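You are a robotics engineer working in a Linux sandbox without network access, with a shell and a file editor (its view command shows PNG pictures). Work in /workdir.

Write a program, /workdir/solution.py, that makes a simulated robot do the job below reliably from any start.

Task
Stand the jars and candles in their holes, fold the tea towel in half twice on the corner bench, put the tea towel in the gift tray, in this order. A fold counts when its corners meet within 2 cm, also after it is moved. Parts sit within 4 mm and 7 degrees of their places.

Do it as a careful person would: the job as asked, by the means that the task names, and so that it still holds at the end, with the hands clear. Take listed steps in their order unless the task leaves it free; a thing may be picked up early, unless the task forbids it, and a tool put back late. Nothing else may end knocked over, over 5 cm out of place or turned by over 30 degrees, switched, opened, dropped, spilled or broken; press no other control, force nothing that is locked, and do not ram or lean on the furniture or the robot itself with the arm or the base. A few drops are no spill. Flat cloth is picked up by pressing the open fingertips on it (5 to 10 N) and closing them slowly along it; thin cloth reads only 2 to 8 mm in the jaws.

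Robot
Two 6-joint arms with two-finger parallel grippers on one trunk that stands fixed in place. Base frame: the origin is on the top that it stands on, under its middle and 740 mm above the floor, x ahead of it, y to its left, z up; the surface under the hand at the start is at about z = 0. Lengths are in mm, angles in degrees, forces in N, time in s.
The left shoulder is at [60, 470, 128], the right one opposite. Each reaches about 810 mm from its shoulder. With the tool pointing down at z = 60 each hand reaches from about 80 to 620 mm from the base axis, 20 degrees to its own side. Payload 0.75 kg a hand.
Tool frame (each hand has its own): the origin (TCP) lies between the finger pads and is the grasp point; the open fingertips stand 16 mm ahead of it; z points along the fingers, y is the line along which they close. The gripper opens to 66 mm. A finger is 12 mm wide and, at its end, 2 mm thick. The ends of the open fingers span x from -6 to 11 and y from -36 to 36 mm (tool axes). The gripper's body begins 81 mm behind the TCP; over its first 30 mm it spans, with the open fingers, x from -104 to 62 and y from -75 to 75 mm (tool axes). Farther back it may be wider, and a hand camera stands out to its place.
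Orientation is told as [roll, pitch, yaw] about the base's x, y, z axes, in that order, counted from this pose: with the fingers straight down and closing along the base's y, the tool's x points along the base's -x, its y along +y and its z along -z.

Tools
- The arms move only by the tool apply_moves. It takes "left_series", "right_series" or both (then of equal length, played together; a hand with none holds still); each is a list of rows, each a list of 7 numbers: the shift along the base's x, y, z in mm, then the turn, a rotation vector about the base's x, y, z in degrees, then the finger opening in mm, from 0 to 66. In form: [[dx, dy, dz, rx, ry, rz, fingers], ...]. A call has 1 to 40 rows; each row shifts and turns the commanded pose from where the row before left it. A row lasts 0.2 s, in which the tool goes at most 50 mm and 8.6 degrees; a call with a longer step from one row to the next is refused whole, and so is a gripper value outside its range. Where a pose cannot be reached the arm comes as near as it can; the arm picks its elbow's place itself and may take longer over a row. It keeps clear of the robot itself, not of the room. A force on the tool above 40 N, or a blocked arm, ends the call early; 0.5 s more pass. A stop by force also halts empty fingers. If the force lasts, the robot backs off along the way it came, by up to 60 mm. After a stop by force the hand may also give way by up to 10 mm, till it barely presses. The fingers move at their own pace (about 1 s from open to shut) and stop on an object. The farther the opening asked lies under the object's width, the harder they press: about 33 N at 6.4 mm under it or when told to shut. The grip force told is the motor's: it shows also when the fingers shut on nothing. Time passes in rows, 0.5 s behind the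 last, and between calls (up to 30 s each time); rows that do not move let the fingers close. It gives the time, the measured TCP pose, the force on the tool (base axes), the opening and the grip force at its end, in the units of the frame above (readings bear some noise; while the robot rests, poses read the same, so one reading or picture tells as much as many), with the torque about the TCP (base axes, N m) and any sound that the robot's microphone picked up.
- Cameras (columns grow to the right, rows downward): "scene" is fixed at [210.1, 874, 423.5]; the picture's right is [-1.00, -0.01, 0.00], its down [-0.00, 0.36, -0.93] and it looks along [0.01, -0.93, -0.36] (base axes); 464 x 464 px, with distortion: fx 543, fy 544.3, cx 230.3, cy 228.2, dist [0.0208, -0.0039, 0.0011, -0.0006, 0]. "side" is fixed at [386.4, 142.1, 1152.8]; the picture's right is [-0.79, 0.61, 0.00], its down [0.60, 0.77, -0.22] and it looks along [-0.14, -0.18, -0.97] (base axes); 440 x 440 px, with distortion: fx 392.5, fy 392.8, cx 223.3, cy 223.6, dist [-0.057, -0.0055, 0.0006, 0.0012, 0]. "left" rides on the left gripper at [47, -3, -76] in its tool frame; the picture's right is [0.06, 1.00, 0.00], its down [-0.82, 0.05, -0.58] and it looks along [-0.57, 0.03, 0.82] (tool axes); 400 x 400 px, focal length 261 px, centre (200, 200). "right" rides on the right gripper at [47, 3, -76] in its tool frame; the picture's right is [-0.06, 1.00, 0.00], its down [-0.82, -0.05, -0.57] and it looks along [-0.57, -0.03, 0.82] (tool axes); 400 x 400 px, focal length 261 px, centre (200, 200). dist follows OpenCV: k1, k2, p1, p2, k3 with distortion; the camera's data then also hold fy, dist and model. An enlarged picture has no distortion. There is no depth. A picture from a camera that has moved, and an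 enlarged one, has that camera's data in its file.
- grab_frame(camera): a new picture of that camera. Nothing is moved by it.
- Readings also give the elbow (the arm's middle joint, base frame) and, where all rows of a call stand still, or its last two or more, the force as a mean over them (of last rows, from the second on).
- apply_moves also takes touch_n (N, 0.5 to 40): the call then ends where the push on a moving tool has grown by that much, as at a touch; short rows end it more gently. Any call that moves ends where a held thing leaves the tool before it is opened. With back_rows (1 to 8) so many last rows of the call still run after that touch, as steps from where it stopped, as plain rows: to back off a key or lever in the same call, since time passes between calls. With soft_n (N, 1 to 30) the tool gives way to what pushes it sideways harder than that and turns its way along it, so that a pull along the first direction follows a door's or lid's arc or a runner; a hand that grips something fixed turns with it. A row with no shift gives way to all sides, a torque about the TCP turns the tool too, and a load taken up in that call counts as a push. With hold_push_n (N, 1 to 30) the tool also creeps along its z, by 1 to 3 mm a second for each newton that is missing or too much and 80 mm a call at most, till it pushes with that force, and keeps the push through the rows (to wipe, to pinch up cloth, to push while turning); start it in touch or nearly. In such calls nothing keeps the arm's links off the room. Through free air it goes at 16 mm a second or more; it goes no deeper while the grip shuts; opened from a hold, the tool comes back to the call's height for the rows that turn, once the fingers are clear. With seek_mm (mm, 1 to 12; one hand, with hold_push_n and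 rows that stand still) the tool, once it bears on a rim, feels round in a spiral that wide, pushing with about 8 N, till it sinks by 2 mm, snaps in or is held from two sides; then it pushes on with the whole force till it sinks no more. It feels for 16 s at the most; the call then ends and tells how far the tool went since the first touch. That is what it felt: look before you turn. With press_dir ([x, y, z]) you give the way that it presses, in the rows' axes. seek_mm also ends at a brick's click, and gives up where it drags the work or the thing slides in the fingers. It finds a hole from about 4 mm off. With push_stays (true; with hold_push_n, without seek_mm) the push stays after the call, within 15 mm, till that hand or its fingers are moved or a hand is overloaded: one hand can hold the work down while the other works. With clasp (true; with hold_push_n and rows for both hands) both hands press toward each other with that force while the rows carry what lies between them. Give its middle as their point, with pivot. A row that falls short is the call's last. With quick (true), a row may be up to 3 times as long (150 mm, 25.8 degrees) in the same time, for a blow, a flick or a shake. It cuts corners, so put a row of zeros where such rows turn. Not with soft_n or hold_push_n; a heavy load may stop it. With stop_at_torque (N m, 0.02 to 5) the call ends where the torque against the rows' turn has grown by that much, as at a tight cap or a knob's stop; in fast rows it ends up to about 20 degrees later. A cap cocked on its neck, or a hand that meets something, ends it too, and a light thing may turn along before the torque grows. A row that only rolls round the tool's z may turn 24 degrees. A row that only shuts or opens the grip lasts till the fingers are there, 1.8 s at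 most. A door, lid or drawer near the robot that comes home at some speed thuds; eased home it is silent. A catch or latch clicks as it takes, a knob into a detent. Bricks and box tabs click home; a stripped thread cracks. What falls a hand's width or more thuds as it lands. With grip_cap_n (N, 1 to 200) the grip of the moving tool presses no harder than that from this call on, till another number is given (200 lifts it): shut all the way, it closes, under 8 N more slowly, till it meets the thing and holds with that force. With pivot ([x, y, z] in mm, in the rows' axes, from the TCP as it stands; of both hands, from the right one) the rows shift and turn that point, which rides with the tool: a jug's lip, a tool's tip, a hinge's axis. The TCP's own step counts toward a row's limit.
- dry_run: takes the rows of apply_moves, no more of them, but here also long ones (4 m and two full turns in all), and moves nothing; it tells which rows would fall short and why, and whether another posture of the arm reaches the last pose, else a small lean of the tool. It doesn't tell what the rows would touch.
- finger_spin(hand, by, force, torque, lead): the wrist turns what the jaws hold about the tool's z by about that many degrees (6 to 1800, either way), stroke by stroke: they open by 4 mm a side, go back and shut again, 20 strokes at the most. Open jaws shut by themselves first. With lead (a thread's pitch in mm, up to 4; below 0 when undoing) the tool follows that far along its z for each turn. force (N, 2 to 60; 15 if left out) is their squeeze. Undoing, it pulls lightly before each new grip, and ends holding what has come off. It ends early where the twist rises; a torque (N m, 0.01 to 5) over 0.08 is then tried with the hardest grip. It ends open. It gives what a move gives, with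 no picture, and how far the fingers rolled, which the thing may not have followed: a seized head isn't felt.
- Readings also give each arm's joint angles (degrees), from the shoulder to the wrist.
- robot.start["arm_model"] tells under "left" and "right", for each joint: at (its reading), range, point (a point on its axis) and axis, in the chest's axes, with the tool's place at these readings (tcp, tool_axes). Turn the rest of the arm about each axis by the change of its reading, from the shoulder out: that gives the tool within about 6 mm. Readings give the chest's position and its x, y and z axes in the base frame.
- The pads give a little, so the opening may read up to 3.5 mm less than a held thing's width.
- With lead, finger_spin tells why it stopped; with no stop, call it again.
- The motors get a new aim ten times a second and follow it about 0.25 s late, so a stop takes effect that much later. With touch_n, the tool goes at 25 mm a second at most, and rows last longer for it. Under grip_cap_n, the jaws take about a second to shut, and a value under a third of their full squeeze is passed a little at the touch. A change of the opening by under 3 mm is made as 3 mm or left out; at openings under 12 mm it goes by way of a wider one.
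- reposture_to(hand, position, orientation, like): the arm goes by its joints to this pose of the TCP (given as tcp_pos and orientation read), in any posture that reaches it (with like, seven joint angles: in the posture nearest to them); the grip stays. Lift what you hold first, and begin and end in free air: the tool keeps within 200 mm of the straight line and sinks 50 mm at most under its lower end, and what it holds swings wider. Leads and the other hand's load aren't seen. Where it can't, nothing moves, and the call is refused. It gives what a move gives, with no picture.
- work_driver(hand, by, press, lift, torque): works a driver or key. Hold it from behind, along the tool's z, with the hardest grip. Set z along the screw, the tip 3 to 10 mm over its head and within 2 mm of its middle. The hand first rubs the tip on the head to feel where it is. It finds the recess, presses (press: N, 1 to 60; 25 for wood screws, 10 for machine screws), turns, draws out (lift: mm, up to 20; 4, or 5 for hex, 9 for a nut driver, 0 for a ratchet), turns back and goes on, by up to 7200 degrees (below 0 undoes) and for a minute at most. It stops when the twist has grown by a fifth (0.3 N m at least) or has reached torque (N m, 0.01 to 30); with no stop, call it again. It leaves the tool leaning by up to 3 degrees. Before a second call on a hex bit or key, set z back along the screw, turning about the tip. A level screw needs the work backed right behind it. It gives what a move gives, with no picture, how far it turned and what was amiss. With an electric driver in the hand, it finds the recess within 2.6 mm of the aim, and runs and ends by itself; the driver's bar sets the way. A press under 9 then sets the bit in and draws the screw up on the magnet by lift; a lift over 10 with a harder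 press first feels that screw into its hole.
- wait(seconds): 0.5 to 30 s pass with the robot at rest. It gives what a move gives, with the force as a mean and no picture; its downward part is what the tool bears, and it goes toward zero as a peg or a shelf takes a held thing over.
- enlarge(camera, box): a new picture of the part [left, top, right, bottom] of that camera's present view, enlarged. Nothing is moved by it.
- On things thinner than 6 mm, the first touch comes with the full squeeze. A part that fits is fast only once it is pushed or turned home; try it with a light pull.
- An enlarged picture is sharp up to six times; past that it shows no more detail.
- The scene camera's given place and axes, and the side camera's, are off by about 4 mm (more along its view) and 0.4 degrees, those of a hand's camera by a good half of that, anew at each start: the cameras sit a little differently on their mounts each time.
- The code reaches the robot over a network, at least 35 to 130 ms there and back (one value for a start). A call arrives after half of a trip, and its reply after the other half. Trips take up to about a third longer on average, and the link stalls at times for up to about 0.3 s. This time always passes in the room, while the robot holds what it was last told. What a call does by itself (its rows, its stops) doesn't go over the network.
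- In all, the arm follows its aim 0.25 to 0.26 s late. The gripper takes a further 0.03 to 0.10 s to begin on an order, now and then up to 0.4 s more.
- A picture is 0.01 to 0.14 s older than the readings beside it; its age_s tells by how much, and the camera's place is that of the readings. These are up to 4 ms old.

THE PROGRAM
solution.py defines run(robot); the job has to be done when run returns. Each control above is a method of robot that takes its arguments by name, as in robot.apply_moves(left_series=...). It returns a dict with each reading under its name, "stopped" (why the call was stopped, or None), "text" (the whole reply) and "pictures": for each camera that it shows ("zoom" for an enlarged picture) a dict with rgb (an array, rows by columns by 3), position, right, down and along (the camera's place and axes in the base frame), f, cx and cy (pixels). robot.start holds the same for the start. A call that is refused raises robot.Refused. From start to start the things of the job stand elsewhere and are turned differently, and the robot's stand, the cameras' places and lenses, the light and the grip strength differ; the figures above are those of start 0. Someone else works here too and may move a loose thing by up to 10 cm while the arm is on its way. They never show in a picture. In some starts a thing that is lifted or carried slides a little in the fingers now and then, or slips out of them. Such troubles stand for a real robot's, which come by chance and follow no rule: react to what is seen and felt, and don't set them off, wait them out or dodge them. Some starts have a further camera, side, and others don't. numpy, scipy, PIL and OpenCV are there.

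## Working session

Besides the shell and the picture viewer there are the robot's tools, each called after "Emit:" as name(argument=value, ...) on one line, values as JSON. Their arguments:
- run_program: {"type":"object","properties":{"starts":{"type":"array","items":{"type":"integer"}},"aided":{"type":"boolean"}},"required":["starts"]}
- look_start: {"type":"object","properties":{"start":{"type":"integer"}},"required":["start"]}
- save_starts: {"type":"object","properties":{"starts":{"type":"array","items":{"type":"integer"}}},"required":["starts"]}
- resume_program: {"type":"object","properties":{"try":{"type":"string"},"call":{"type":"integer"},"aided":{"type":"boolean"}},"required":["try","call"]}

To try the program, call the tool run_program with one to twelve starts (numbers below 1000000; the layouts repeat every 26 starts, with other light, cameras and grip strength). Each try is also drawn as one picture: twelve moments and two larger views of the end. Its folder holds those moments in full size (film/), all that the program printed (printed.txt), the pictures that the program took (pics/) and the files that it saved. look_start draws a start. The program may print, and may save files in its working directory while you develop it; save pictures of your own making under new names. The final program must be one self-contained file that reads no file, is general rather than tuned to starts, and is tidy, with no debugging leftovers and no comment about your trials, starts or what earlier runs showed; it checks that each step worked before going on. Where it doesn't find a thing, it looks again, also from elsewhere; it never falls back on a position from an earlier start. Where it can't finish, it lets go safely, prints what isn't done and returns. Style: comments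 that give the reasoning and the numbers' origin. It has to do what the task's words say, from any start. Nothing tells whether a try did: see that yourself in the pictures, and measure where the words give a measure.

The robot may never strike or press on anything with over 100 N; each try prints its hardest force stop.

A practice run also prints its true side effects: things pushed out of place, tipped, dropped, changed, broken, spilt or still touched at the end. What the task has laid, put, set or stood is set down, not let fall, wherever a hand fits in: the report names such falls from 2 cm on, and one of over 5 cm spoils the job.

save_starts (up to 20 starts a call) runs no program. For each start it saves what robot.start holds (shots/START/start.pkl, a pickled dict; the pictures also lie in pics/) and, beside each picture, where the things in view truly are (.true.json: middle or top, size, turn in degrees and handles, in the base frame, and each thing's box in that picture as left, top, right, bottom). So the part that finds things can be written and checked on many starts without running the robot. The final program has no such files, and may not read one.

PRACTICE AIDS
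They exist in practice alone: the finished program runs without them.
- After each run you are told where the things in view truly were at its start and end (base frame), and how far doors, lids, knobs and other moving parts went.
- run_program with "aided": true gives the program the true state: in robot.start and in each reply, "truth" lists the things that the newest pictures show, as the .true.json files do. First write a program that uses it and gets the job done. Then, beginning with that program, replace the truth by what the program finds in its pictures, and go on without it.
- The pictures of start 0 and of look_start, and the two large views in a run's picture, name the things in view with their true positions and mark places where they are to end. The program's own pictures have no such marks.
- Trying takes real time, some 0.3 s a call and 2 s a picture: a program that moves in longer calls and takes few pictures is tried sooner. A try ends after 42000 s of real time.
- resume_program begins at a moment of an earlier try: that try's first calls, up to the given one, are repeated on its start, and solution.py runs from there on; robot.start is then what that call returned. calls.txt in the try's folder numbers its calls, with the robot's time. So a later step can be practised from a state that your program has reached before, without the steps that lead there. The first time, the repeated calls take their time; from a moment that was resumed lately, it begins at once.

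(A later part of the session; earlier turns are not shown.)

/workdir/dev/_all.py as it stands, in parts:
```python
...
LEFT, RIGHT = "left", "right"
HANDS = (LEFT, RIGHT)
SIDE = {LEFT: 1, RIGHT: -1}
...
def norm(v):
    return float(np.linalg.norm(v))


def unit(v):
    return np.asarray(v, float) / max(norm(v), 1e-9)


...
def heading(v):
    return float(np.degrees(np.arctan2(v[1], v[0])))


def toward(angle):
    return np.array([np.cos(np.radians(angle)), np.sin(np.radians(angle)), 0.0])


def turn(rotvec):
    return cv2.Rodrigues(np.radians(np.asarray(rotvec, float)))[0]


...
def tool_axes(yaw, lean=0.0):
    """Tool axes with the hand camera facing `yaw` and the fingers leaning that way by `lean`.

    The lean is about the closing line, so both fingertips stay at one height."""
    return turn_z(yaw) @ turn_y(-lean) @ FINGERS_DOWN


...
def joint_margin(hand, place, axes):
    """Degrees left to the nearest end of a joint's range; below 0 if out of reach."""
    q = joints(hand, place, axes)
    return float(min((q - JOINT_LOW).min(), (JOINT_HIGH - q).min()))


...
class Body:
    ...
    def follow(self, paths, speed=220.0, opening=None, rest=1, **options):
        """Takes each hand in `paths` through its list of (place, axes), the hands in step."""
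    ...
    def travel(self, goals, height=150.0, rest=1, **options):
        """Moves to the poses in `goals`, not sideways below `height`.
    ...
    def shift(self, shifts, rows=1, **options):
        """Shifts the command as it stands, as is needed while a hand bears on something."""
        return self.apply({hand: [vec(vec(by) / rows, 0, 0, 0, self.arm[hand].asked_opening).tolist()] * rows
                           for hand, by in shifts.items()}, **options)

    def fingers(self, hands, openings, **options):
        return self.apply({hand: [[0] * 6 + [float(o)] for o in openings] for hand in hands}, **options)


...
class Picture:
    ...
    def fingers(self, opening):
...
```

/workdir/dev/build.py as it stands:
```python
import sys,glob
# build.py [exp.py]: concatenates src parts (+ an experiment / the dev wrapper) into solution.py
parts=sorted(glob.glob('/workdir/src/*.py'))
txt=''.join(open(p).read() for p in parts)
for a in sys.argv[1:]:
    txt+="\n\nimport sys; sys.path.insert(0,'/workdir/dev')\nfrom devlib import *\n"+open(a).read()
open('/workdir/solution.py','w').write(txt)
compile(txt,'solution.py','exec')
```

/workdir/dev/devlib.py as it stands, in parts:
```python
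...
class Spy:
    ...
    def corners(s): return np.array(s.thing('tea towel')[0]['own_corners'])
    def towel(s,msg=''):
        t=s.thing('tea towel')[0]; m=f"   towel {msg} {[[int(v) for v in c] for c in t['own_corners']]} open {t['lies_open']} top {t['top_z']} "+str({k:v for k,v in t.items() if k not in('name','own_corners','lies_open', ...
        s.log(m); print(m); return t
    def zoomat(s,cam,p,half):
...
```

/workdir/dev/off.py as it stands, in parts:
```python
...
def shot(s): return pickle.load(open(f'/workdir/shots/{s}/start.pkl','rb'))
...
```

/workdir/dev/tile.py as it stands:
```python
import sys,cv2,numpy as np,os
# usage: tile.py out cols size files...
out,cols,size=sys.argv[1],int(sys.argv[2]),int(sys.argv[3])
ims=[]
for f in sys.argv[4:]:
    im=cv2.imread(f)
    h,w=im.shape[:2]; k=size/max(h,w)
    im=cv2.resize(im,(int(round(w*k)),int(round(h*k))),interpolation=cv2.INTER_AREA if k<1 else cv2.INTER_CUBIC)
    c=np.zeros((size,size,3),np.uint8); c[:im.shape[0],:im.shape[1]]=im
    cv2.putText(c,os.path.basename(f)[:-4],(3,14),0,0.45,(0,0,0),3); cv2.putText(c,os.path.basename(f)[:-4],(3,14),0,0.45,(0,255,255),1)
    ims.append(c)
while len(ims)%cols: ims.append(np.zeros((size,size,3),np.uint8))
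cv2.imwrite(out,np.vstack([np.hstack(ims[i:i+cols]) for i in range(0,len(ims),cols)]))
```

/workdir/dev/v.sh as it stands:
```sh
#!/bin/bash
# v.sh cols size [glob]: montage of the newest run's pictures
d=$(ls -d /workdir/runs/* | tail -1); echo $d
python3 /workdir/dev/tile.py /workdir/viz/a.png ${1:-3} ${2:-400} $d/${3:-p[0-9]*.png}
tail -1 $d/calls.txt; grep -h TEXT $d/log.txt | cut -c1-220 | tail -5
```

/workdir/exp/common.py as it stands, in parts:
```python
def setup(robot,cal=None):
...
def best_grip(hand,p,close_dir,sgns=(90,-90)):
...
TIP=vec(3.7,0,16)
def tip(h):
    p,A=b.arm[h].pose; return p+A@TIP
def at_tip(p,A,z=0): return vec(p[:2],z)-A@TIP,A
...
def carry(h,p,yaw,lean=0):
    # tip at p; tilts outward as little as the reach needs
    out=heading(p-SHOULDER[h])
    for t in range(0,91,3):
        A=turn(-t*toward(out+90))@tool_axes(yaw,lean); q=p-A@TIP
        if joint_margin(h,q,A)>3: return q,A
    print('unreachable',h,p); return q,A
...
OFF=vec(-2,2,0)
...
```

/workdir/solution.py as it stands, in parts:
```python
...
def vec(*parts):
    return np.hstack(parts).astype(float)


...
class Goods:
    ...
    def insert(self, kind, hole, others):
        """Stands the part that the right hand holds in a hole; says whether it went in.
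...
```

View /workdir/viz/a.png

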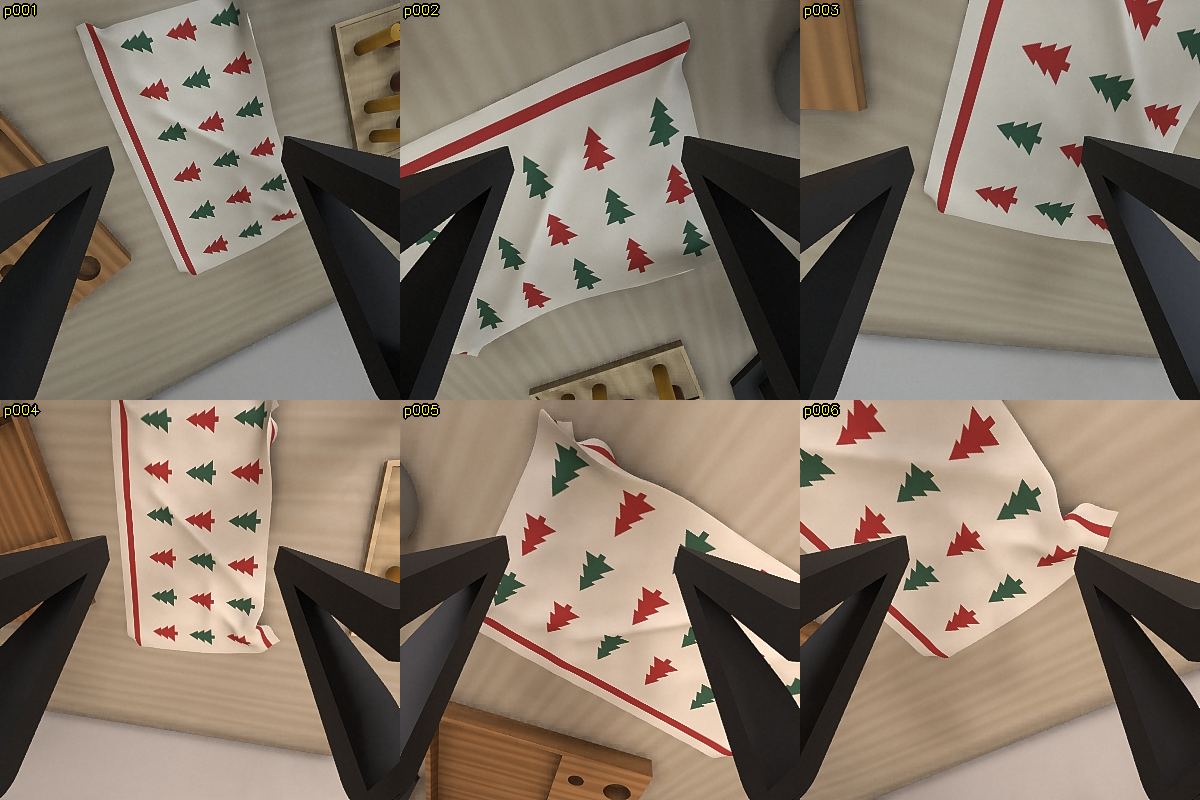

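```bash
cd /workdir && python3 - <<'E'
import sys; sys.path.insert(0,'dev')
from off import *
for s in range(26):
    st=shot(s); print(s,list(st['pictures']), vec(st['pictures']['scene']['position']), vec(st['pictures']['scene']['along']), vec(st['pictures']['side']['position']) if 'side' in st['pictures'] else '')
E
tail -22 runs/024_start2/solution.py; cat exp/e7.py
```

```text
0 ['scene', 'right', 'left', 'side'] [210.1 874.  423.5] [ 0.01 -0.93 -0.36] [ 386.4  142.1 1152.8]
1 ['scene', 'right', 'left', 'side'] [299.4 819.8 369.3] [-0.03 -0.96 -0.28] [ 395.1  267.1 1037.2]
2 ['scene', 'right', 'left', 'side'] [349.8 929.3 353.3] [-0.12 -0.95 -0.28] [ 388.4  -50.5 1151.7]
3 ['scene', 'right', 'left', 'side'] [280.1 887.5 447.6] [-0.01 -0.93 -0.38] [ -79.     1.2 1040.4]
4 ['scene', 'right', 'left', 'side'] [485.5 773.3 564.7] [-0.26 -0.82 -0.51] [ 478.9  106.2 1092.5]
5 ['scene', 'right', 'left', 'side'] [-464.1  456.8  535.3] [ 0.77 -0.49 -0.41] [-113.6  -18.4 1057.4]
6 ['scene', 'right', 'left', 'side'] [-209.8  993.9  690. ] [ 0.41 -0.8  -0.43] [-115.1   58.  1438.1]
7 ['scene', 'right', 'left', 'side'] [365.8 923.2 414.5] [-0.11 -0.93 -0.34] [ 432.3   99.  1165. ]
8 ['scene', 'right', 'left', 'side'] [325.9 835.1 418.9] [-0.08 -0.93 -0.35] [ 445.    89.2 1464. ]
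9 ['scene', 'right', 'left', 'side'] [418.3 822.6 352.4] [-0.22 -0.93 -0.29] [ 244.1  216.  1068.9]
10 ['scene', 'right', 'left', 'side'] [250.2 926.7 386.3] [ 0.08 -0.95 -0.31] [ 447.2 -313.7 1414.4]
11 ['scene', 'right', 'left', 'side'] [ 26.3 818.6 479.7] [ 0.3  -0.86 -0.41] [ 363.   148.2 1050.7]
12 ['scene', 'right', 'left', 'side'] [-563.1  386.7  546.8] [ 0.85 -0.37 -0.38] [-234.5  176.3 1390.7]
13 ['scene', 'right', 'left', 'side'] [-480.   435.8  526.9] [ 0.79 -0.46 -0.41] [ -79.9  116.9 1051.4]
14 ['scene', 'right', 'left', 'side'] [376.9 966.2 402.2] [-0.16 -0.94 -0.3 ] [ 369.2   48.  1116.9]
15 ['scene', 'right', 'left', 'side'] [376.9 815.8 574.7] [-0.03 -0.86 -0.5 ] [ 464.  -334.6 1544.3]
16 ['scene', 'right', 'left', 'side'] [244.1 897.6 413.8] [ 0.04 -0.94 -0.34] [-104.1   30.9  997.5]
17 ['scene', 'right', 'left', 'side'] [ 387.7 1497.9  744.3] [-0.08 -0.92 -0.38] [ 415.2  -67.8 1121.1]
18 ['scene', 'right', 'left', 'side'] [ 529.6 1103.   376.8] [-0.2  -0.96 -0.21] [ 450.3  -53.8 1133.8]
19 ['scene', 'right', 'left', 'side'] [-369.3  479.4  426.6] [ 0.79 -0.53 -0.3 ] [ 433.1 -245.2 1023. ]
20 ['scene', 'right', 'left', 'side'] [ 626.1 1121.   550.4] [-0.27 -0.9  -0.35] [ 269.4  151.3 1102.9]
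21 ['scene', 'right', 'left', 'side'] [-316.8  517.7  572.8] [ 0.67 -0.58 -0.46] [ 361.4  256.1 1076.2]
22 ['scene', 'right', 'left', 'side'] [ 388.6 1172.3  495.3] [-0.11 -0.94 -0.31] [ 337.5  139.6 1093.3]
23 ['scene', 'right', 'left', 'side'] [  -5.9 1168.   514.6] [ 0.27 -0.92 -0.29] [ 385.9  130.1 1490.1]
24 ['scene', 'right', 'left', 'side'] [210.6 896.4 371.5] [ 0.08 -0.95 -0.29] [  55.5 -177.  1077.8]
25 ['scene', 'right', 'left', 'side'] [ 61.3 840.6 418.4] [ 0.35 -0.87 -0.35] [ 424.5  161.7 1074.3]
def pair(keys,y0,hw,yaw=0):
    return {h:[carry(h,vec(x,y0+SIDE[h]*hw,z),yaw,lean) for x,z,lean in keys] for h in HANDS}
def stretch(limit=4,n=12):
    for i in range(n):
        b.shift({LEFT:(0,3,0),RIGHT:(0,-3,0)},rows=1); t=(R.force[1]-L.force[1])/2
        if t>5+limit: break
    print('stretch %.0f tension %.1f'%(norm(tip(LEFT)-tip(RIGHT)),t),L.opening,R.opening); return norm(tip(LEFT)-tip(RIGHT))
OFF=vec(-2,2,0)


import sys; sys.path.insert(0,'/workdir/dev')
from devlib import *
def run(robot):
    setup(robot,'010_start2')
    y0=40; hw=94; yaw={LEFT:-180,RIGHT:0}
    keys=[(450,400),(510,375),(470,330),(370,230),(260,120),(190,45),(140,6)]
    path={h:[carry(h,vec(x,y0+SIDE[h]*hw,z),yaw[h]) for x,z in keys] for h in HANDS}
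    for h in HANDS: print([int(joints(h,*p)[5]) for p in path[h]])
    b.follow(path,rest=2,speed=120)
    S.zoomat('side',(300,40,0),260); S.towel(); print(tip(LEFT),tip(RIGHT))
    b.fingers(HANDS,[10,20,30,40,44]); S.towel()
    b.shift({h:(0,0,80) for h in HANDS},rows=4); b.park(opening=66); S.towel(); S.zoomat('side',(300,40,0),260)
def run(robot):
    setup(robot,'029_start9'); G=Goods(b,e); kind=CANDLE if R.opening<28 else JAR; radius=PART_RADIUS[kind]
    hole=HOLES[5 if kind==CANDLE else 2][1]; held=Part(kind,PAD+[0,0,GRIP_HEIGHT[kind]],-UP)
    yaw,_=roomiest_yaw(RIGHT,e.tray.to_base(hole,50),50,[],(0,10)); err=np.zeros(3)
    def pose(tilt,inside,height):
        A=turn(-tilt*toward(low-90))@upright_axes(held,yaw); edge=upright_axes(held,yaw).T@toward(low)*radius+held.foot
        return e.tray.to_base(hole,TRAY_TOP+height)+err+(radius-inside)*toward(low)-A@edge,A
    depth=lambda:(R.place+R.axes@held.foot)[2]-TRAY_TOP
    low=yaw+90; b.travel({RIGHT:pose(0,0,40)},height=165); e.survey.loosen_tray(5,2); e.track_tray(e.look(RIGHT),25)
    for name,T,side,er in (('roll',14,90,1.5),('roll',14,-90,2.5)):
        low=yaw+side; dip=radius*np.sin(np.radians(T)); ins=4; out=[]
        for k in range(8):
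            err=np.zeros(3); b.move(RIGHT,*pose(T,ins,30),speed=90); b.move(RIGHT,*pose(T,ins,14),speed=70)
            pic=e.look(RIGHT); e.survey.loosen_tray(2,.5); ok=e.track_tray(pic,25); held=G.in_hand(RIGHT,kind,pic); err=er*toward(yaw+45*k)
            b.follow({RIGHT:[pose(T,ins,5),pose(T,ins,-dip)]},speed=25,bearing=True); f=R.force[2]
            b.follow({RIGHT:[pose(T,-2,-dip-.5),pose(T/2,-2,-dip-1),pose(0,-1,-dip-3)]},speed=12,bearing=True); f2=R.force[2]
            d=depth(); pic=e.look(RIGHT); h2,sh=held_part(pic,kind,GRIP_HEIGHT[kind]); t1=np.degrees(h2.axis[0]-held.axis[0])
            st=b.move(RIGHT,*pose(0,0,-19),speed=20,bearing=True,touch_n=8); d2=depth(); pic=e.look(RIGHT); h3,sh=held_part(pic,kind,GRIP_HEIGHT[kind]); t2=np.degrees(h3.axis[0]-held.axis[0])
            tp=min([t for t in S.truth if 'candle' in t['name']],key=lambda t:norm(vec(t['centre'])-R.place))
            out.append('%d:%.0f/%.0f%s F%.0f,%.0f t%.0f,%.0f z%d'%(45*k,d,d2,'s' if st else '',f,f2,t1,t2,tp['foot_top_z'][0]))
            if tp['foot_top_z'][0]<9:
                b.move(RIGHT,R.place,bearing=True); b.fingers([RIGHT],[2*radius+10]); err*=0
                b.move(RIGHT,e.tray.to_base(hole,6+GRIP_HEIGHT[kind])-tool_axes(yaw)@PAD,tool_axes(yaw),speed=30); b.fingers([RIGHT],[0]); held=Part(kind,PAD+[0,0,GRIP_HEIGHT[kind]],-UP)
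            b.move(RIGHT,R.place+28*UP,speed=60)
        print(kind,name,' | '.join(out))
```

```bash
cd /workdir && cat >> exp/common.py <<'E'
def snap(at=(300,50,0),half=260,park=True,msg=''):
    if park: b.travel({h:(vec(250,SIDE[h]*400,280),tool_axes(0)) for h in HANDS},opening=66,height=100)
    S.zoomat('side',at,half); return S.towel(msg)
def down(goals,op,hover=45,z=0,height=100):
    b.travel({h:at_tip(p,A,z+hover) for h,(p,A) in goals.items()},opening=op,height=height)
    b.follow({h:[at_tip(p,A,z+16)] for h,(p,A) in goals.items()},speed=100,rest=1)
    b.follow({h:[at_tip(p,A,z-1)] for h,(p,A) in goals.items()},speed=40,rest=1,bearing=True)
def up(hs,by=60):
    b.shift({h:(0,0,by+20) for h in hs},rows=4)
def wipe(h,p,by,A,op=40,push=6,step=8):
    down({h:(p,A)},op); b.fingers([h],[op]*3,hold_push_n=push); t0=tip(h)
    st=b.shift({h:by},rows=int(norm(by)/step)+1,hold_push_n=push); print('wipe',t0,tip(h),b.arm[h].force,st); up([h])
E
cat > exp/f1.py <<'E'
def run(robot):
    setup(robot,'010_start2')
    p=vec(310,-35,0); wipe(RIGHT,p,vec(0,-90,0),best_grip(RIGHT,p,0),op=60)
    snap()
E
python3 dev/build.py exp/common.py exp/f1.py
```

```text
(no output)
```

Emit:
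resume_program(try="runs/024_start2", call=124, aided=true)

```text
start 2: the program ran to its end; ended at 232 s after 9 calls; force stops 0; side effects: none; picture: runs/034_start2/film.png
truly, at the start (base frame, mm): gift tray middle [317.0, -305.0, 12.0], turned -74.0 degrees; jam jar middle [256.0, 394.0, 33.0], turned -90.0 degrees; jam jar middle [330.0, 394.0, 33.0], turned -90.0 degrees; jam jar middle [404.0, 394.0, 33.0], turned -90.0 degrees; beeswax candle middle [256.0, 326.0, 41.0], turned -90.0 degrees; beeswax candle middle [352.0, 326.0, 41.0], turned -94.0 degrees; beeswax candle middle [404.0, 326.0, 41.0], turned -90.0 degrees; tea towel middle [339.0, 25.0, 21.0], its own corners [[338.0, 142.0, 2.0], [279.0, 7.0, 2.0], [370.0, -80.0, 1.0], [404.0, 107.0, 1.0]], 23% lying open; corner bench top [300.0, 28.0, 0.0], turned -90.0 degrees; gift tray top [262.0, -320.0, 6.0], turned -74.0 degrees; plywood goods board middle [330.0, 362.0, 5.0], turned -90.0 degrees
truly, at the end (base frame, mm): gift tray middle [317.0, -305.0, 12.0], turned -74.0 degrees; jam jar middle [256.0, 394.0, 33.0], turned -90.0 degrees; jam jar middle [330.0, 394.0, 33.0], turned -90.0 degrees; jam jar middle [404.0, 394.0, 33.0], turned -90.0 degrees; beeswax candle middle [256.0, 326.0, 41.0], turned -90.0 degrees; beeswax candle middle [352.0, 326.0, 41.0], turned -94.0 degrees; beeswax candle middle [404.0, 326.0, 41.0], turned -90.0 degrees; tea towel middle [310.0, -29.0, 4.0], its own corners [[460.0, 120.0, 1.0], [134.0, 106.0, 4.0], [114.0, -163.0, 2.0], [484.0, -121.0, 1.0]], 84% lying open; corner bench top [300.0, 28.0, 0.0], turned -90.0 degrees; gift tray top [262.0, -320.0, 6.0], turned -74.0 degrees; plywood goods board middle [330.0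, 362.0, 5.0], turned -90.0 degrees; green t-shirt middle [379.0, 560.0, 35.0], its own corners (two of the hem, then the upper outer ends) [[281.0, 538.0, 2.0], [371.0, 525.0, 1.0], [450.0, 489.0, 1.0], [344.0, 658.0, 1.0]], the middle of its top edge [476.0, 599.0, 8.0], 22% lying open
wipe [310.9 -32.9   2. ] [ 311.3 -118.7    2.1] [2.7 7.  9.1] None
   towel  [[460, 120, 1], [134, 106, 4], [114, -163, 2], [484, -121, 1]] open 0.84 top 32.0
```

```bash
cd /workdir && dev/v.sh 1 600
```

```text
/workdir/runs/034_start2
133 231.5 s enlarge
```

View /workdir/viz/a.png

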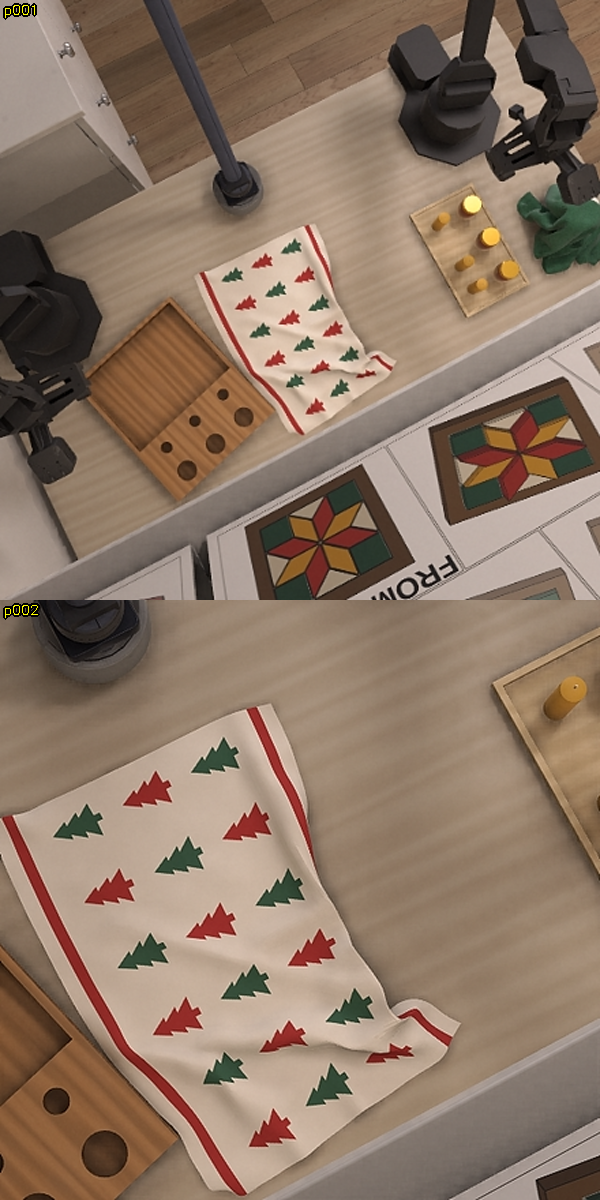

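```bash
cd /workdir && cat >> exp/common.py <<'E'
def pinch2(goals,op=44,push=8,steps=16,lift=30):
    hs=list(goals); down(goals,op)
    b.fingers(hs,[op]*4,hold_push_n=push); t0={h:tip(h) for h in hs}
    st=b.fingers(hs,list(np.linspace(op,0,steps+1)[1:]),hold_push_n=push)
    if st: b.fingers(hs,[0,0])
    t1={h:tip(h) for h in hs}
    b.shift({h:(0,0,lift+20) for h in hs},rows=3)
    for h in hs: print('pinch',h[0],'aim',goals[h][0][:2],'press',t0[h],'shut',t1[h],'up',tip(h),b.arm[h].opening,st and 'stop')
def unpinch(hs,op=44,push=5,steps=10):
    b.fingers(hs,[0]*3,hold_push_n=push)
    b.fingers(hs,list(np.linspace(0,op,steps+1)[1:])+[op],hold_push_n=push); print('unpinch',[tip(h) for h in hs]); up(hs)
def inset(C,i,u,v):
    # point u along the long edge and v along the short edge from corner i
    return vec((C[i]+u*unit(C[i^1]-C[i])+v*unit(C[3-i]-C[i]))[:2],0)-OFF
E
cat > exp/f1.py <<'E'
def run(robot):
    setup(robot,'010_start2'); C=S.corners(); yaw={LEFT:-90,RIGHT:90}
    g={h:(inset(C,i,35,18),tool_axes(yaw[h]-4)) for h,i in((LEFT,1),(RIGHT,2))}
    pinch2(g); hw=norm(tip(LEFT)-tip(RIGHT))/2-1; y0=50
    go=lambda keys,**k:b.follow({h:[carry(h,vec(x,y0+SIDE[h]*hw,z),yaw[h]) for x,z in keys] for h in HANDS},**k)
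    go([(200,150),(330,300),(440,410),(480,410)],speed=160,rest=4); S.towel(); S.zoomat('scene',(450,50,220),260); print(tip(LEFT),tip(RIGHT),L.force,R.force)
    go([(520,375),(480,330),(380,230),(270,120),(200,50),(150,12),(145,3)],speed=120,rest=2); S.towel(); S.zoomat('side',(300,50,0),260)
    unpinch(HANDS); snap()
E
python3 dev/build.py exp/common.py exp/f1.py
```

```text
(no output)
```

Emit:
resume_program(try="runs/034_start2", call=133, aided=true)

```text
start 2: the program ran to its end; ended at 265 s after 18 calls; force stops 0; side effects: none; picture: runs/035_start2/film.png
truly, at the start (base frame, mm): gift tray middle [317.0, -305.0, 12.0], turned -74.0 degrees; jam jar middle [256.0, 394.0, 33.0], turned -90.0 degrees; jam jar middle [330.0, 394.0, 33.0], turned -90.0 degrees; jam jar middle [404.0, 394.0, 33.0], turned -90.0 degrees; beeswax candle middle [256.0, 326.0, 41.0], turned -90.0 degrees; beeswax candle middle [352.0, 326.0, 41.0], turned -94.0 degrees; beeswax candle middle [404.0, 326.0, 41.0], turned -90.0 degrees; tea towel middle [339.0, 25.0, 21.0], its own corners [[338.0, 142.0, 2.0], [279.0, 7.0, 2.0], [370.0, -80.0, 1.0], [404.0, 107.0, 1.0]], 23% lying open; corner bench top [300.0, 28.0, 0.0], turned -90.0 degrees; gift tray top [262.0, -320.0, 6.0], turned -74.0 degrees; plywood goods board middle [330.0, 362.0, 5.0], turned -90.0 degrees
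truly, at the end (base frame, mm): gift tray middle [317.0, -305.0, 12.0], turned -74.0 degrees; jam jar middle [256.0, 394.0, 33.0], turned -90.0 degrees; jam jar middle [330.0, 394.0, 33.0], turned -90.0 degrees; jam jar middle [404.0, 394.0, 33.0], turned -90.0 degrees; beeswax candle middle [256.0, 326.0, 41.0], turned -90.0 degrees; beeswax candle middle [352.0, 326.0, 41.0], turned -94.0 degrees; beeswax candle middle [404.0, 326.0, 41.0], turned -90.0 degrees; tea towel middle [292.0, 49.0, 3.0], its own corners [[480.0, 191.0, 3.0], [152.0, 144.0, 1.0], [104.0, -77.0, 8.0], [482.0, -78.0, 1.0]], 88% lying open; corner bench top [300.0, 28.0, 0.0], turned -90.0 degrees; gift tray top [262.0, -320.0, 6.0], turned -74.0 degrees; plywood goods board middle [330.0, 362.0, 5.0], turned -90.0 degrees; green t-shirt middle [379.0, 560.0, 35.0], its own corners (two of the hem, then the upper outer ends) [[281.0, 538.0, 2.0], [371.0, 525.0, 1.0], [450.0, 489.0, 1.0], [344.0, 658.0, 1.0]], the middle of its top edge [476.0, 599.0, 8.0], 22% lying open
pinch l aim [169.6  87.6] press [170.5  89.7   1.1] shut [171.2  89.7   1.5] up [170.3  90.9  37.8] 2.3 stop
pinch r aim [ 152.1 -143.1] press [ 152.1 -145.9    2.2] shut [ 152.2 -145.5    2.2] up [ 151.4 -149.4   43.4] 2.6 stop
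   towel  [[477, 184, 90], [472, 170, 380], [483, -87, 377], [482, -73, 101]] open 0.06 top 432.0 
[477.7 168.4 413.2] [479.4 -68.9 413. ] [-3.1  0.9 -3. ] [-5.3 -4.5 -4.3]
   towel  [[480, 191, 3], [144, 155, 1], [130, -76, 11], [482, -78, 1]] open 0.86 top 23.0 
unpinch [array([145.2, 167.9,   2.4]), array([148.7, -67.5,   2.4])]
   towel  [[480, 191, 3], [152, 144, 1], [104, -77, 8], [482, -78, 1]] open 0.88 top 23.0
```

```bash
cd /workdir && dev/v.sh 3 460 'p00[2-9].png'
```

```text
/workdir/runs/035_start2
151 265.2 s enlarge
   TEXT ['stopped in row 2 (left hand): the held thing left the tool; the commanded pose is now the measured one']
```

View /workdir/viz/a.png

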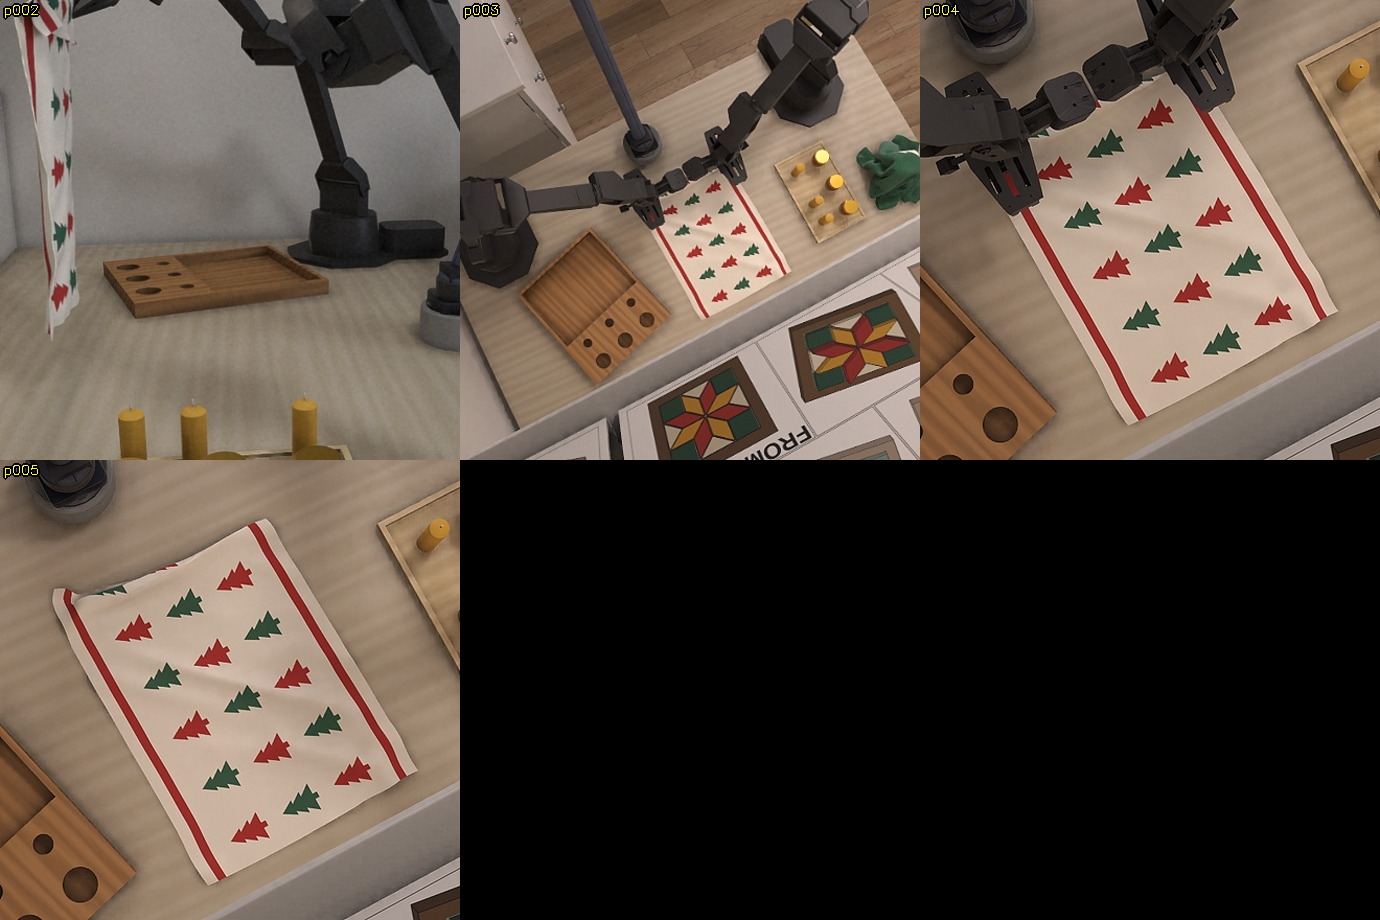

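```bash
cd /workdir && cat >> exp/common.py <<'E'
def duo(mid,angle,hw,lean,roll=0):
    # hands either side of mid; angle = direction in which the closing line points (0: along x); roll tips the fingers that way
    out={}
    for h in HANDS:
        A=turn(-roll*toward(angle+90))@tool_axes(angle-90*SIDE[h],lean); p=vec(mid)+SIDE[h]*hw*toward(angle+90); out[h]=(p-A@TIP,A)
        if joint_margin(h,*out[h])<0: print('reach',h,p,joint_margin(h,*out[h]))
    return out
def duopath(keys,hw,lean,**k):
    P=[duo(m,a,hw,lean,r) for m,a,r in keys]; return b.follow({h:[p[h] for p in P] for h in HANDS},**k)
def gaps():
    C=S.corners(); print('gaps',[int(norm(C[i]-C[j])) for i,j in((0,1),(3,2),(0,3),(1,2),(0,2),(1,3))])
E
cat > exp/f1.py <<'E'
def run(robot):
    setup(robot,'010_start2'); C=S.corners(); lean=15
    P={LEFT:vec(481-193,190-18,0)-OFF,RIGHT:vec(481-193,-78+18,0)-OFF}
    pinch2({h:(P[h],tool_axes(-90*SIDE[h],lean)) for h in HANDS}); hw=norm(tip(LEFT)-tip(RIGHT))/2-1; y0=55
    duopath([((288,y0,120),0,0),((288,y0,210),0,0),((380,y0,210),0,0)],hw,lean,speed=120,rest=4); S.towel(); S.zoomat('scene',(380,50,120),160); print(tip(LEFT),tip(RIGHT),L.force,R.force)
    duopath([((410,y0,175),0,0),((370,y0,140),0,0),((300,y0,80),0,0),((250,y0,35),0,-10),((215,y0,14),0,-25)],hw,lean,speed=100,rest=2); S.towel(); S.zoomat('scene',(300,50,50),160)
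    b.fingers(HANDS,[8,16,24]); S.towel(); duopath([((195,y0,40),0,-25),((195,y0,100),0,0)],hw,lean,speed=100); snap(); gaps()
E
python3 dev/build.py exp/common.py exp/f1.py
```

```text
(no output)
```

Emit:
resume_program(try="runs/035_start2", call=151, aided=true)

```text
start 2: the program ran to its end; ended at 299 s after 16 calls; force stops 0; side effects: none; picture: runs/036_start2/film.png
truly, at the start (base frame, mm): gift tray middle [317.0, -305.0, 12.0], turned -74.0 degrees; jam jar middle [256.0, 394.0, 33.0], turned -90.0 degrees; jam jar middle [330.0, 394.0, 33.0], turned -90.0 degrees; jam jar middle [404.0, 394.0, 33.0], turned -90.0 degrees; beeswax candle middle [256.0, 326.0, 41.0], turned -90.0 degrees; beeswax candle middle [352.0, 326.0, 41.0], turned -94.0 degrees; beeswax candle middle [404.0, 326.0, 41.0], turned -90.0 degrees; tea towel middle [339.0, 25.0, 21.0], its own corners [[338.0, 142.0, 2.0], [279.0, 7.0, 2.0], [370.0, -80.0, 1.0], [404.0, 107.0, 1.0]], 23% lying open; corner bench top [300.0, 28.0, 0.0], turned -90.0 degrees; gift tray top [262.0, -320.0, 6.0], turned -74.0 degrees; plywood goods board middle [330.0, 362.0, 5.0], turned -90.0 degrees
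truly, at the end (base frame, mm): gift tray middle [317.0, -305.0, 12.0], turned -74.0 degrees; jam jar middle [256.0, 394.0, 33.0], turned -90.0 degrees; jam jar middle [330.0, 394.0, 33.0], turned -90.0 degrees; jam jar middle [404.0, 394.0, 33.0], turned -90.0 degrees; beeswax candle middle [256.0, 326.0, 41.0], turned -90.0 degrees; beeswax candle middle [352.0, 326.0, 41.0], turned -94.0 degrees; beeswax candle middle [404.0, 326.0, 41.0], turned -90.0 degrees; tea towel middle [295.0, 56.0, 3.0], its own corners [[380.0, 205.0, 3.0], [355.0, 153.0, 1.0], [385.0, -88.0, 1.0], [394.0, -66.0, 1.0]], 52% lying open; corner bench top [300.0, 28.0, 0.0], turned -90.0 degrees; gift tray top [262.0, -320.0, 6.0], turned -74.0 degrees; plywood goods board middle [330.0, 362.0, 5.0], turned -90.0 degrees; green t-shirt middle [379.0, 560.0, 35.0], its own corners (two of the hem, then the upper outer ends) [[281.0, 538.0, 2.0], [371.0, 525.0, 1.0], [450.0, 489.0, 1.0], [344.0, 658.0, 1.0]], the middle of its top edge [476.0, 599.0, 8.0], 22% lying open
pinch l aim [290. 170.] press [291.3 167.7   2.7] shut [290.5 167.8   2.7] up [284.4 173.8  33.3] 2.6 None
pinch r aim [290. -62.] press [289.2 -58.5   4.4] shut [289.3 -57.6   4.2] up [284.2 -61.8  27.9] 2.3 None
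   towel  [[383, 207, 54], [358, 167, 44], [381, -83, 28], [380, -59, 27]] open 0.07 top 226.0 
[378.3 171.1 211.5] [377.4 -62.7 206. ] [-6.2  0.8 -3.4] [-5.9 -4.6 -4. ]
   towel  [[379, 204, 2], [354, 151, 1], [387, -88, 1], [396, -67, 1]] open 0.48 top 31.0 
   towel  [[380, 205, 3], [355, 153, 1], [385, -88, 1], [394, -66, 1]] open 0.51 top 29.0 
   towel  [[380, 205, 3], [355, 153, 1], [385, -88, 1], [394, -66, 1]] open 0.52 top 18.0 
gaps [57, 23, 271, 242, 293, 222]
```

```bash
cd /workdir && dev/v.sh 3 460 'p00[2-9].png'
```

```text
/workdir/runs/036_start2
167 299.4 s enlarge
```

View /workdir/viz/a.png

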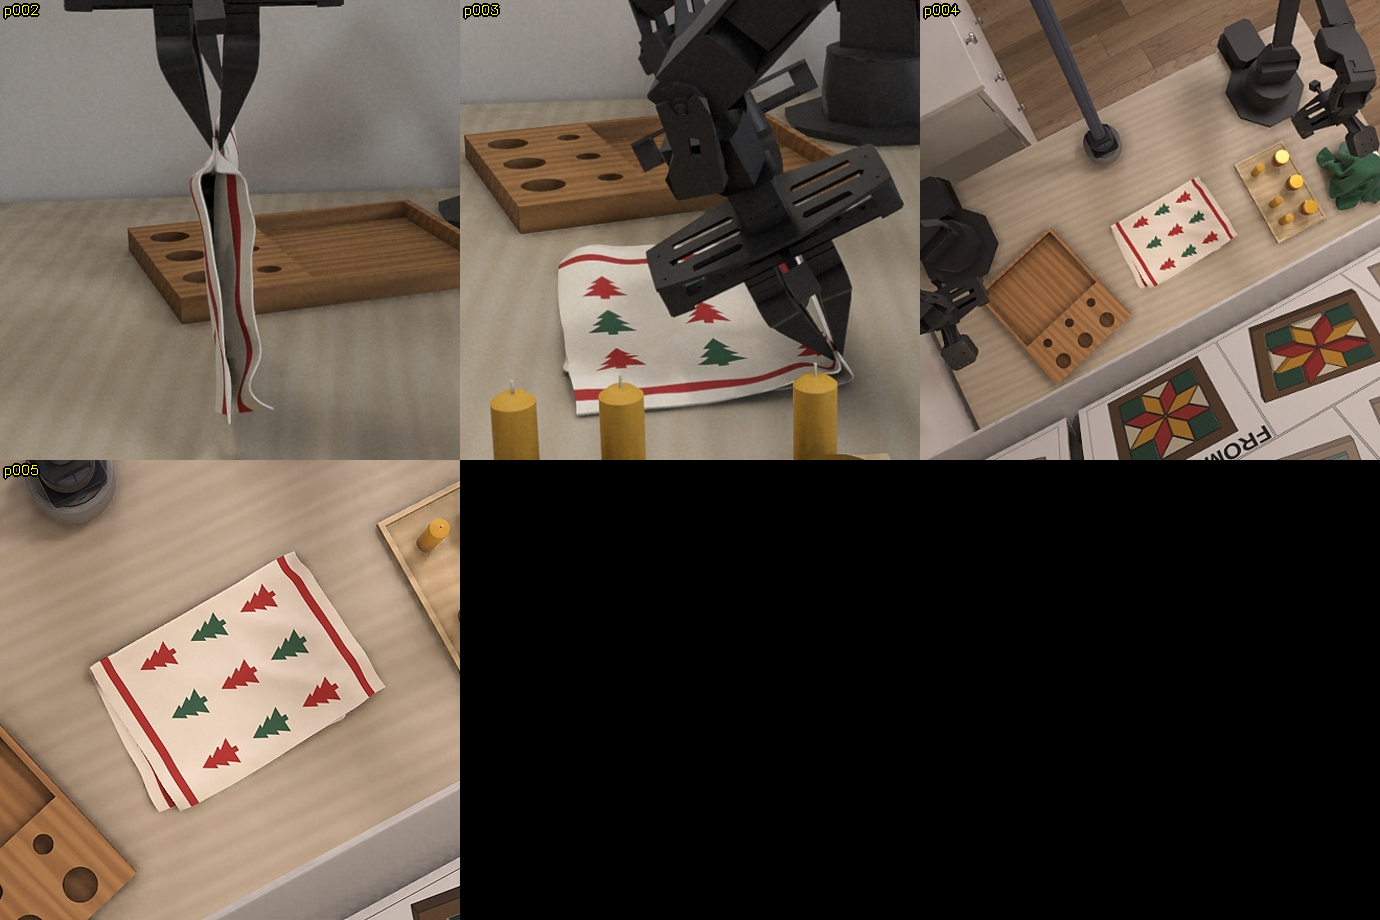

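```bash
cd /workdir && cat runs/036_start2/calls.txt | tail -18 | cut -c1-60; cat > exp/f1.py <<'E'
def run(robot):
    setup(robot,'010_start2'); lean=15; y0=55
    def rep(m): C=S.corners(); print(m,'span %.0f'%norm(tip(LEFT)-tip(RIGHT)),'F %.1f'%((R.force[1]-L.force[1])/2),C.astype(int).tolist())
    for hw in (117,113,110,106,100,110,116,120,112):
        duopath([((380,y0,210),0,0)],hw,lean,speed=50,rest=4); S.grab_frame(camera='scene'); rep(hw)
    duopath([((330,y0,210),a,0) for a in (-20,-40,-60,-80)],112,lean,speed=100,rest=4); S.zoomat('scene',(330,50,120),160)
    duopath([((330,y0,210),a,0) for a in (-60,-40,-20,0,20,40,60,80)],112,lean,speed=100,rest=4); S.zoomat('scene',(330,50,120),160)
E
python3 dev/build.py exp/common.py exp/f1.py
```

```text
150 265.1 s apply_moves
151 265.2 s enlarge
152 268.8 s apply_moves
153 270.1 s apply_moves
154 271.5 s apply_moves
155 272.9 s apply_moves
156 281.8 s apply_moves
157 283.0 s apply_moves
158 286.9 s apply_moves
159 287.0 s grab_frame
160 287.1 s enlarge
161 291.4 s apply_moves
162 291.6 s enlarge
163 294.0 s apply_moves
164 295.9 s apply_moves
165 299.2 s apply_moves
166 299.3 s grab_frame
167 299.4 s enlarge
```

Emit:
resume_program(try="runs/036_start2", call=158, aided=true)

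```text
start 2: the program ran to its end; ended at 313 s after 23 calls; force stops 0; side effects: tea towel is still touched; picture: runs/037_start2/film.png
truly, at the start (base frame, mm): gift tray middle [317.0, -305.0, 12.0], turned -74.0 degrees; jam jar middle [256.0, 394.0, 33.0], turned -90.0 degrees; jam jar middle [330.0, 394.0, 33.0], turned -90.0 degrees; jam jar middle [404.0, 394.0, 33.0], turned -90.0 degrees; beeswax candle middle [256.0, 326.0, 41.0], turned -90.0 degrees; beeswax candle middle [352.0, 326.0, 41.0], turned -94.0 degrees; beeswax candle middle [404.0, 326.0, 41.0], turned -90.0 degrees; tea towel middle [339.0, 25.0, 21.0], its own corners [[338.0, 142.0, 2.0], [279.0, 7.0, 2.0], [370.0, -80.0, 1.0], [404.0, 107.0, 1.0]], 23% lying open; corner bench top [300.0, 28.0, 0.0], turned -90.0 degrees; gift tray top [262.0, -320.0, 6.0], turned -74.0 degrees; plywood goods board middle [330.0, 362.0, 5.0], turned -90.0 degrees
truly, at the end (base frame, mm): gift tray middle [317.0, -305.0, 12.0], turned -74.0 degrees; jam jar middle [256.0, 394.0, 33.0], turned -90.0 degrees; jam jar middle [330.0, 394.0, 33.0], turned -90.0 degrees; jam jar middle [404.0, 394.0, 33.0], turned -90.0 degrees; beeswax candle middle [256.0, 326.0, 41.0], turned -90.0 degrees; beeswax candle middle [352.0, 326.0, 41.0], turned -94.0 degrees; beeswax candle middle [404.0, 326.0, 41.0], turned -90.0 degrees; tea towel middle [292.0, 26.0, 101.0], its own corners [[163.0, 96.0, 51.0], [216.0, 50.0, 44.0], [385.0, -52.0, 1.0], [371.0, -33.0, 4.0]], 15% lying open; corner bench top [300.0, 28.0, 0.0], turned -90.0 degrees; gift tray top [262.0, -320.0, 6.0], turned -74.0 degrees; plywood goods board middle [330.0, 362.0, 5.0], turned -90.0 degrees
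117 span 233 F -1.5 [[383, 208, 49], [363, 169, 39], [381, -82, 25], [381, -59, 24]]
113 span 229 F 1.5 [[379, 205, 52], [359, 165, 44], [380, -86, 33], [378, -62, 31]]
110 span 219 F -3.4 [[370, 198, 43], [358, 162, 39], [374, -91, 32], [372, -69, 31]]
106 span 214 F -5.3 [[365, 200, 46], [355, 164, 42], [373, -88, 33], [371, -65, 31]]
100 span 201 F -5.3 [[366, 195, 39], [357, 159, 35], [374, -93, 30], [373, -69, 27]]
110 span 219 F 6.5 [[366, 201, 45], [355, 165, 41], [374, -86, 29], [372, -65, 28]]
116 span 231 F 7.1 [[370, 203, 46], [355, 168, 42], [377, -84, 31], [376, -65, 29]]
120 span 235 F 7.2 [[371, 202, 46], [356, 168, 42], [378, -84, 31], [377, -64, 30]]
112 span 229 F -4.8 [[372, 201, 45], [357, 167, 41], [378, -86, 32], [378, -66, 30]]
reach left [427. 111. 210.] -0.7286877061550427
reach left [440.3  74.4 210. ] -7.690067525979785
reach left [427. 111. 210.] -0.7286877061550427
reach right [402.  -30.8 210. ] -7.690067525979785
reach right [427.  -1. 210.] -7.690067525979778
reach right [440.3  35.6 210. ] -7.690067525979785
```

```bash
cd /workdir && dev/v.sh 2 560 'p01[0-9].png'
```

```text
/workdir/runs/037_start2
181 313.4 s enlarge
```

View /workdir/viz/a.png

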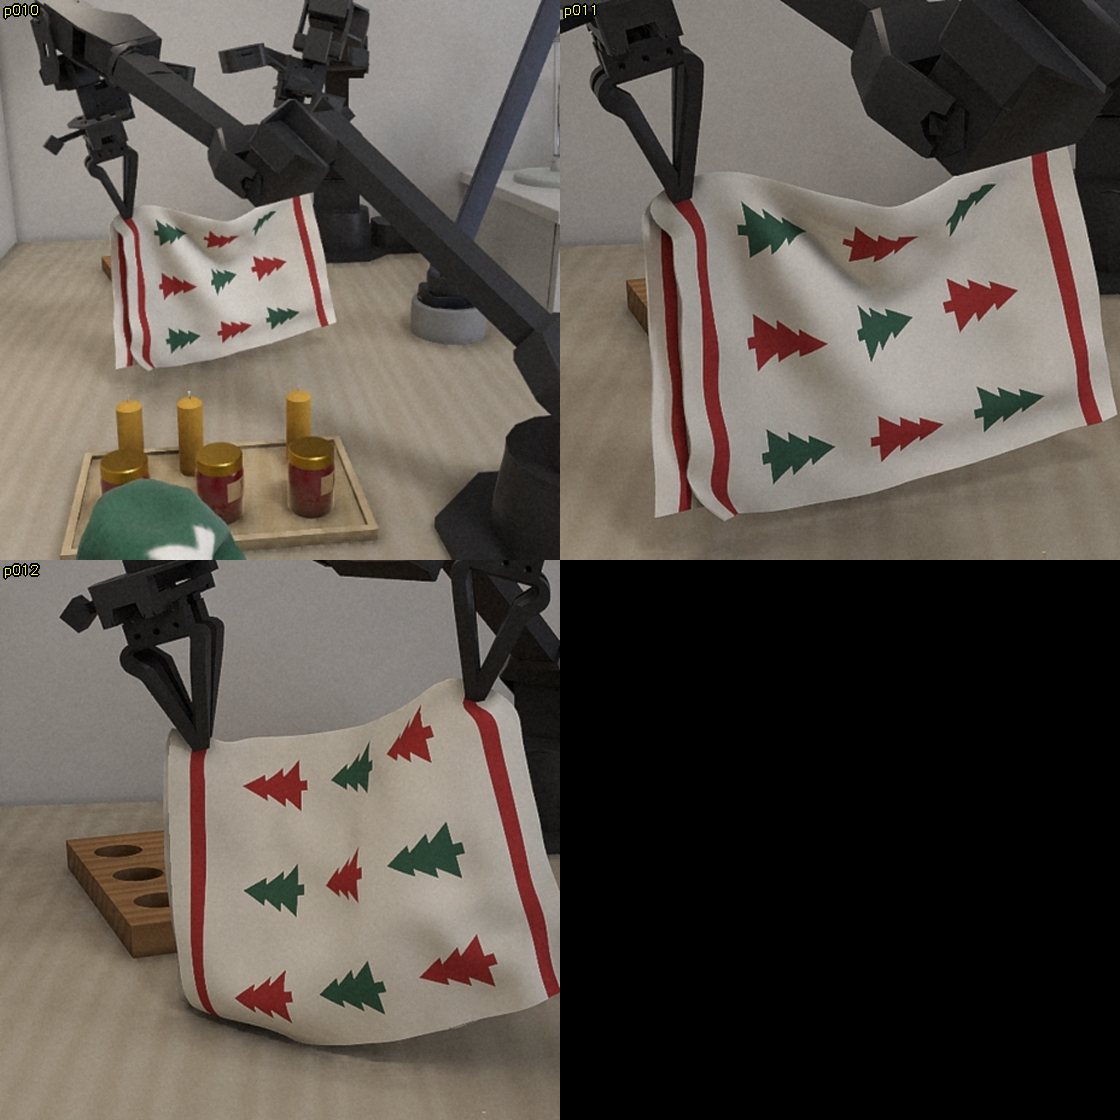

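```bash
cd /workdir && cat > exp/f1.py <<'E'
def run(robot):
    setup(robot,'010_start2')
    for push in (2,5):
        C=S.corners(); p=inset(C,3,0,0)+vec(-45,45,0); wipe(RIGHT,p,vec(0,-20,0),best_grip(RIGHT,p,0),op=20,push=push,step=4); S.grab_frame(camera='side'); S.towel()
    snap(); C=S.corners(); mid=(C[0]+C[3])/2-OFF; ang=heading(C[0]-C[3])-90; lean=20
    m=vec(mid[:2],0)-97*toward(ang); P=duo(m,ang-90,72,lean)
    pinch2({h:(P[h][0]+P[h][1]@TIP,P[h][1]) for h in HANDS}); hw=72
    duopath([((m[0],m[1],80),ang-90,0),((m[0],m[1],150),ang-90,0)],hw,lean,speed=100,rest=4); S.zoomat('scene',(m[0],m[1],90),160); S.towel()
    duopath([((300,50,150),a,0) for a in (-60,-30,0)],hw,lean,speed=100,rest=4); S.zoomat('scene',(300,50,90),140); S.towel()
E
python3 dev/build.py exp/common.py exp/f1.py
```

```text
(no output)
```

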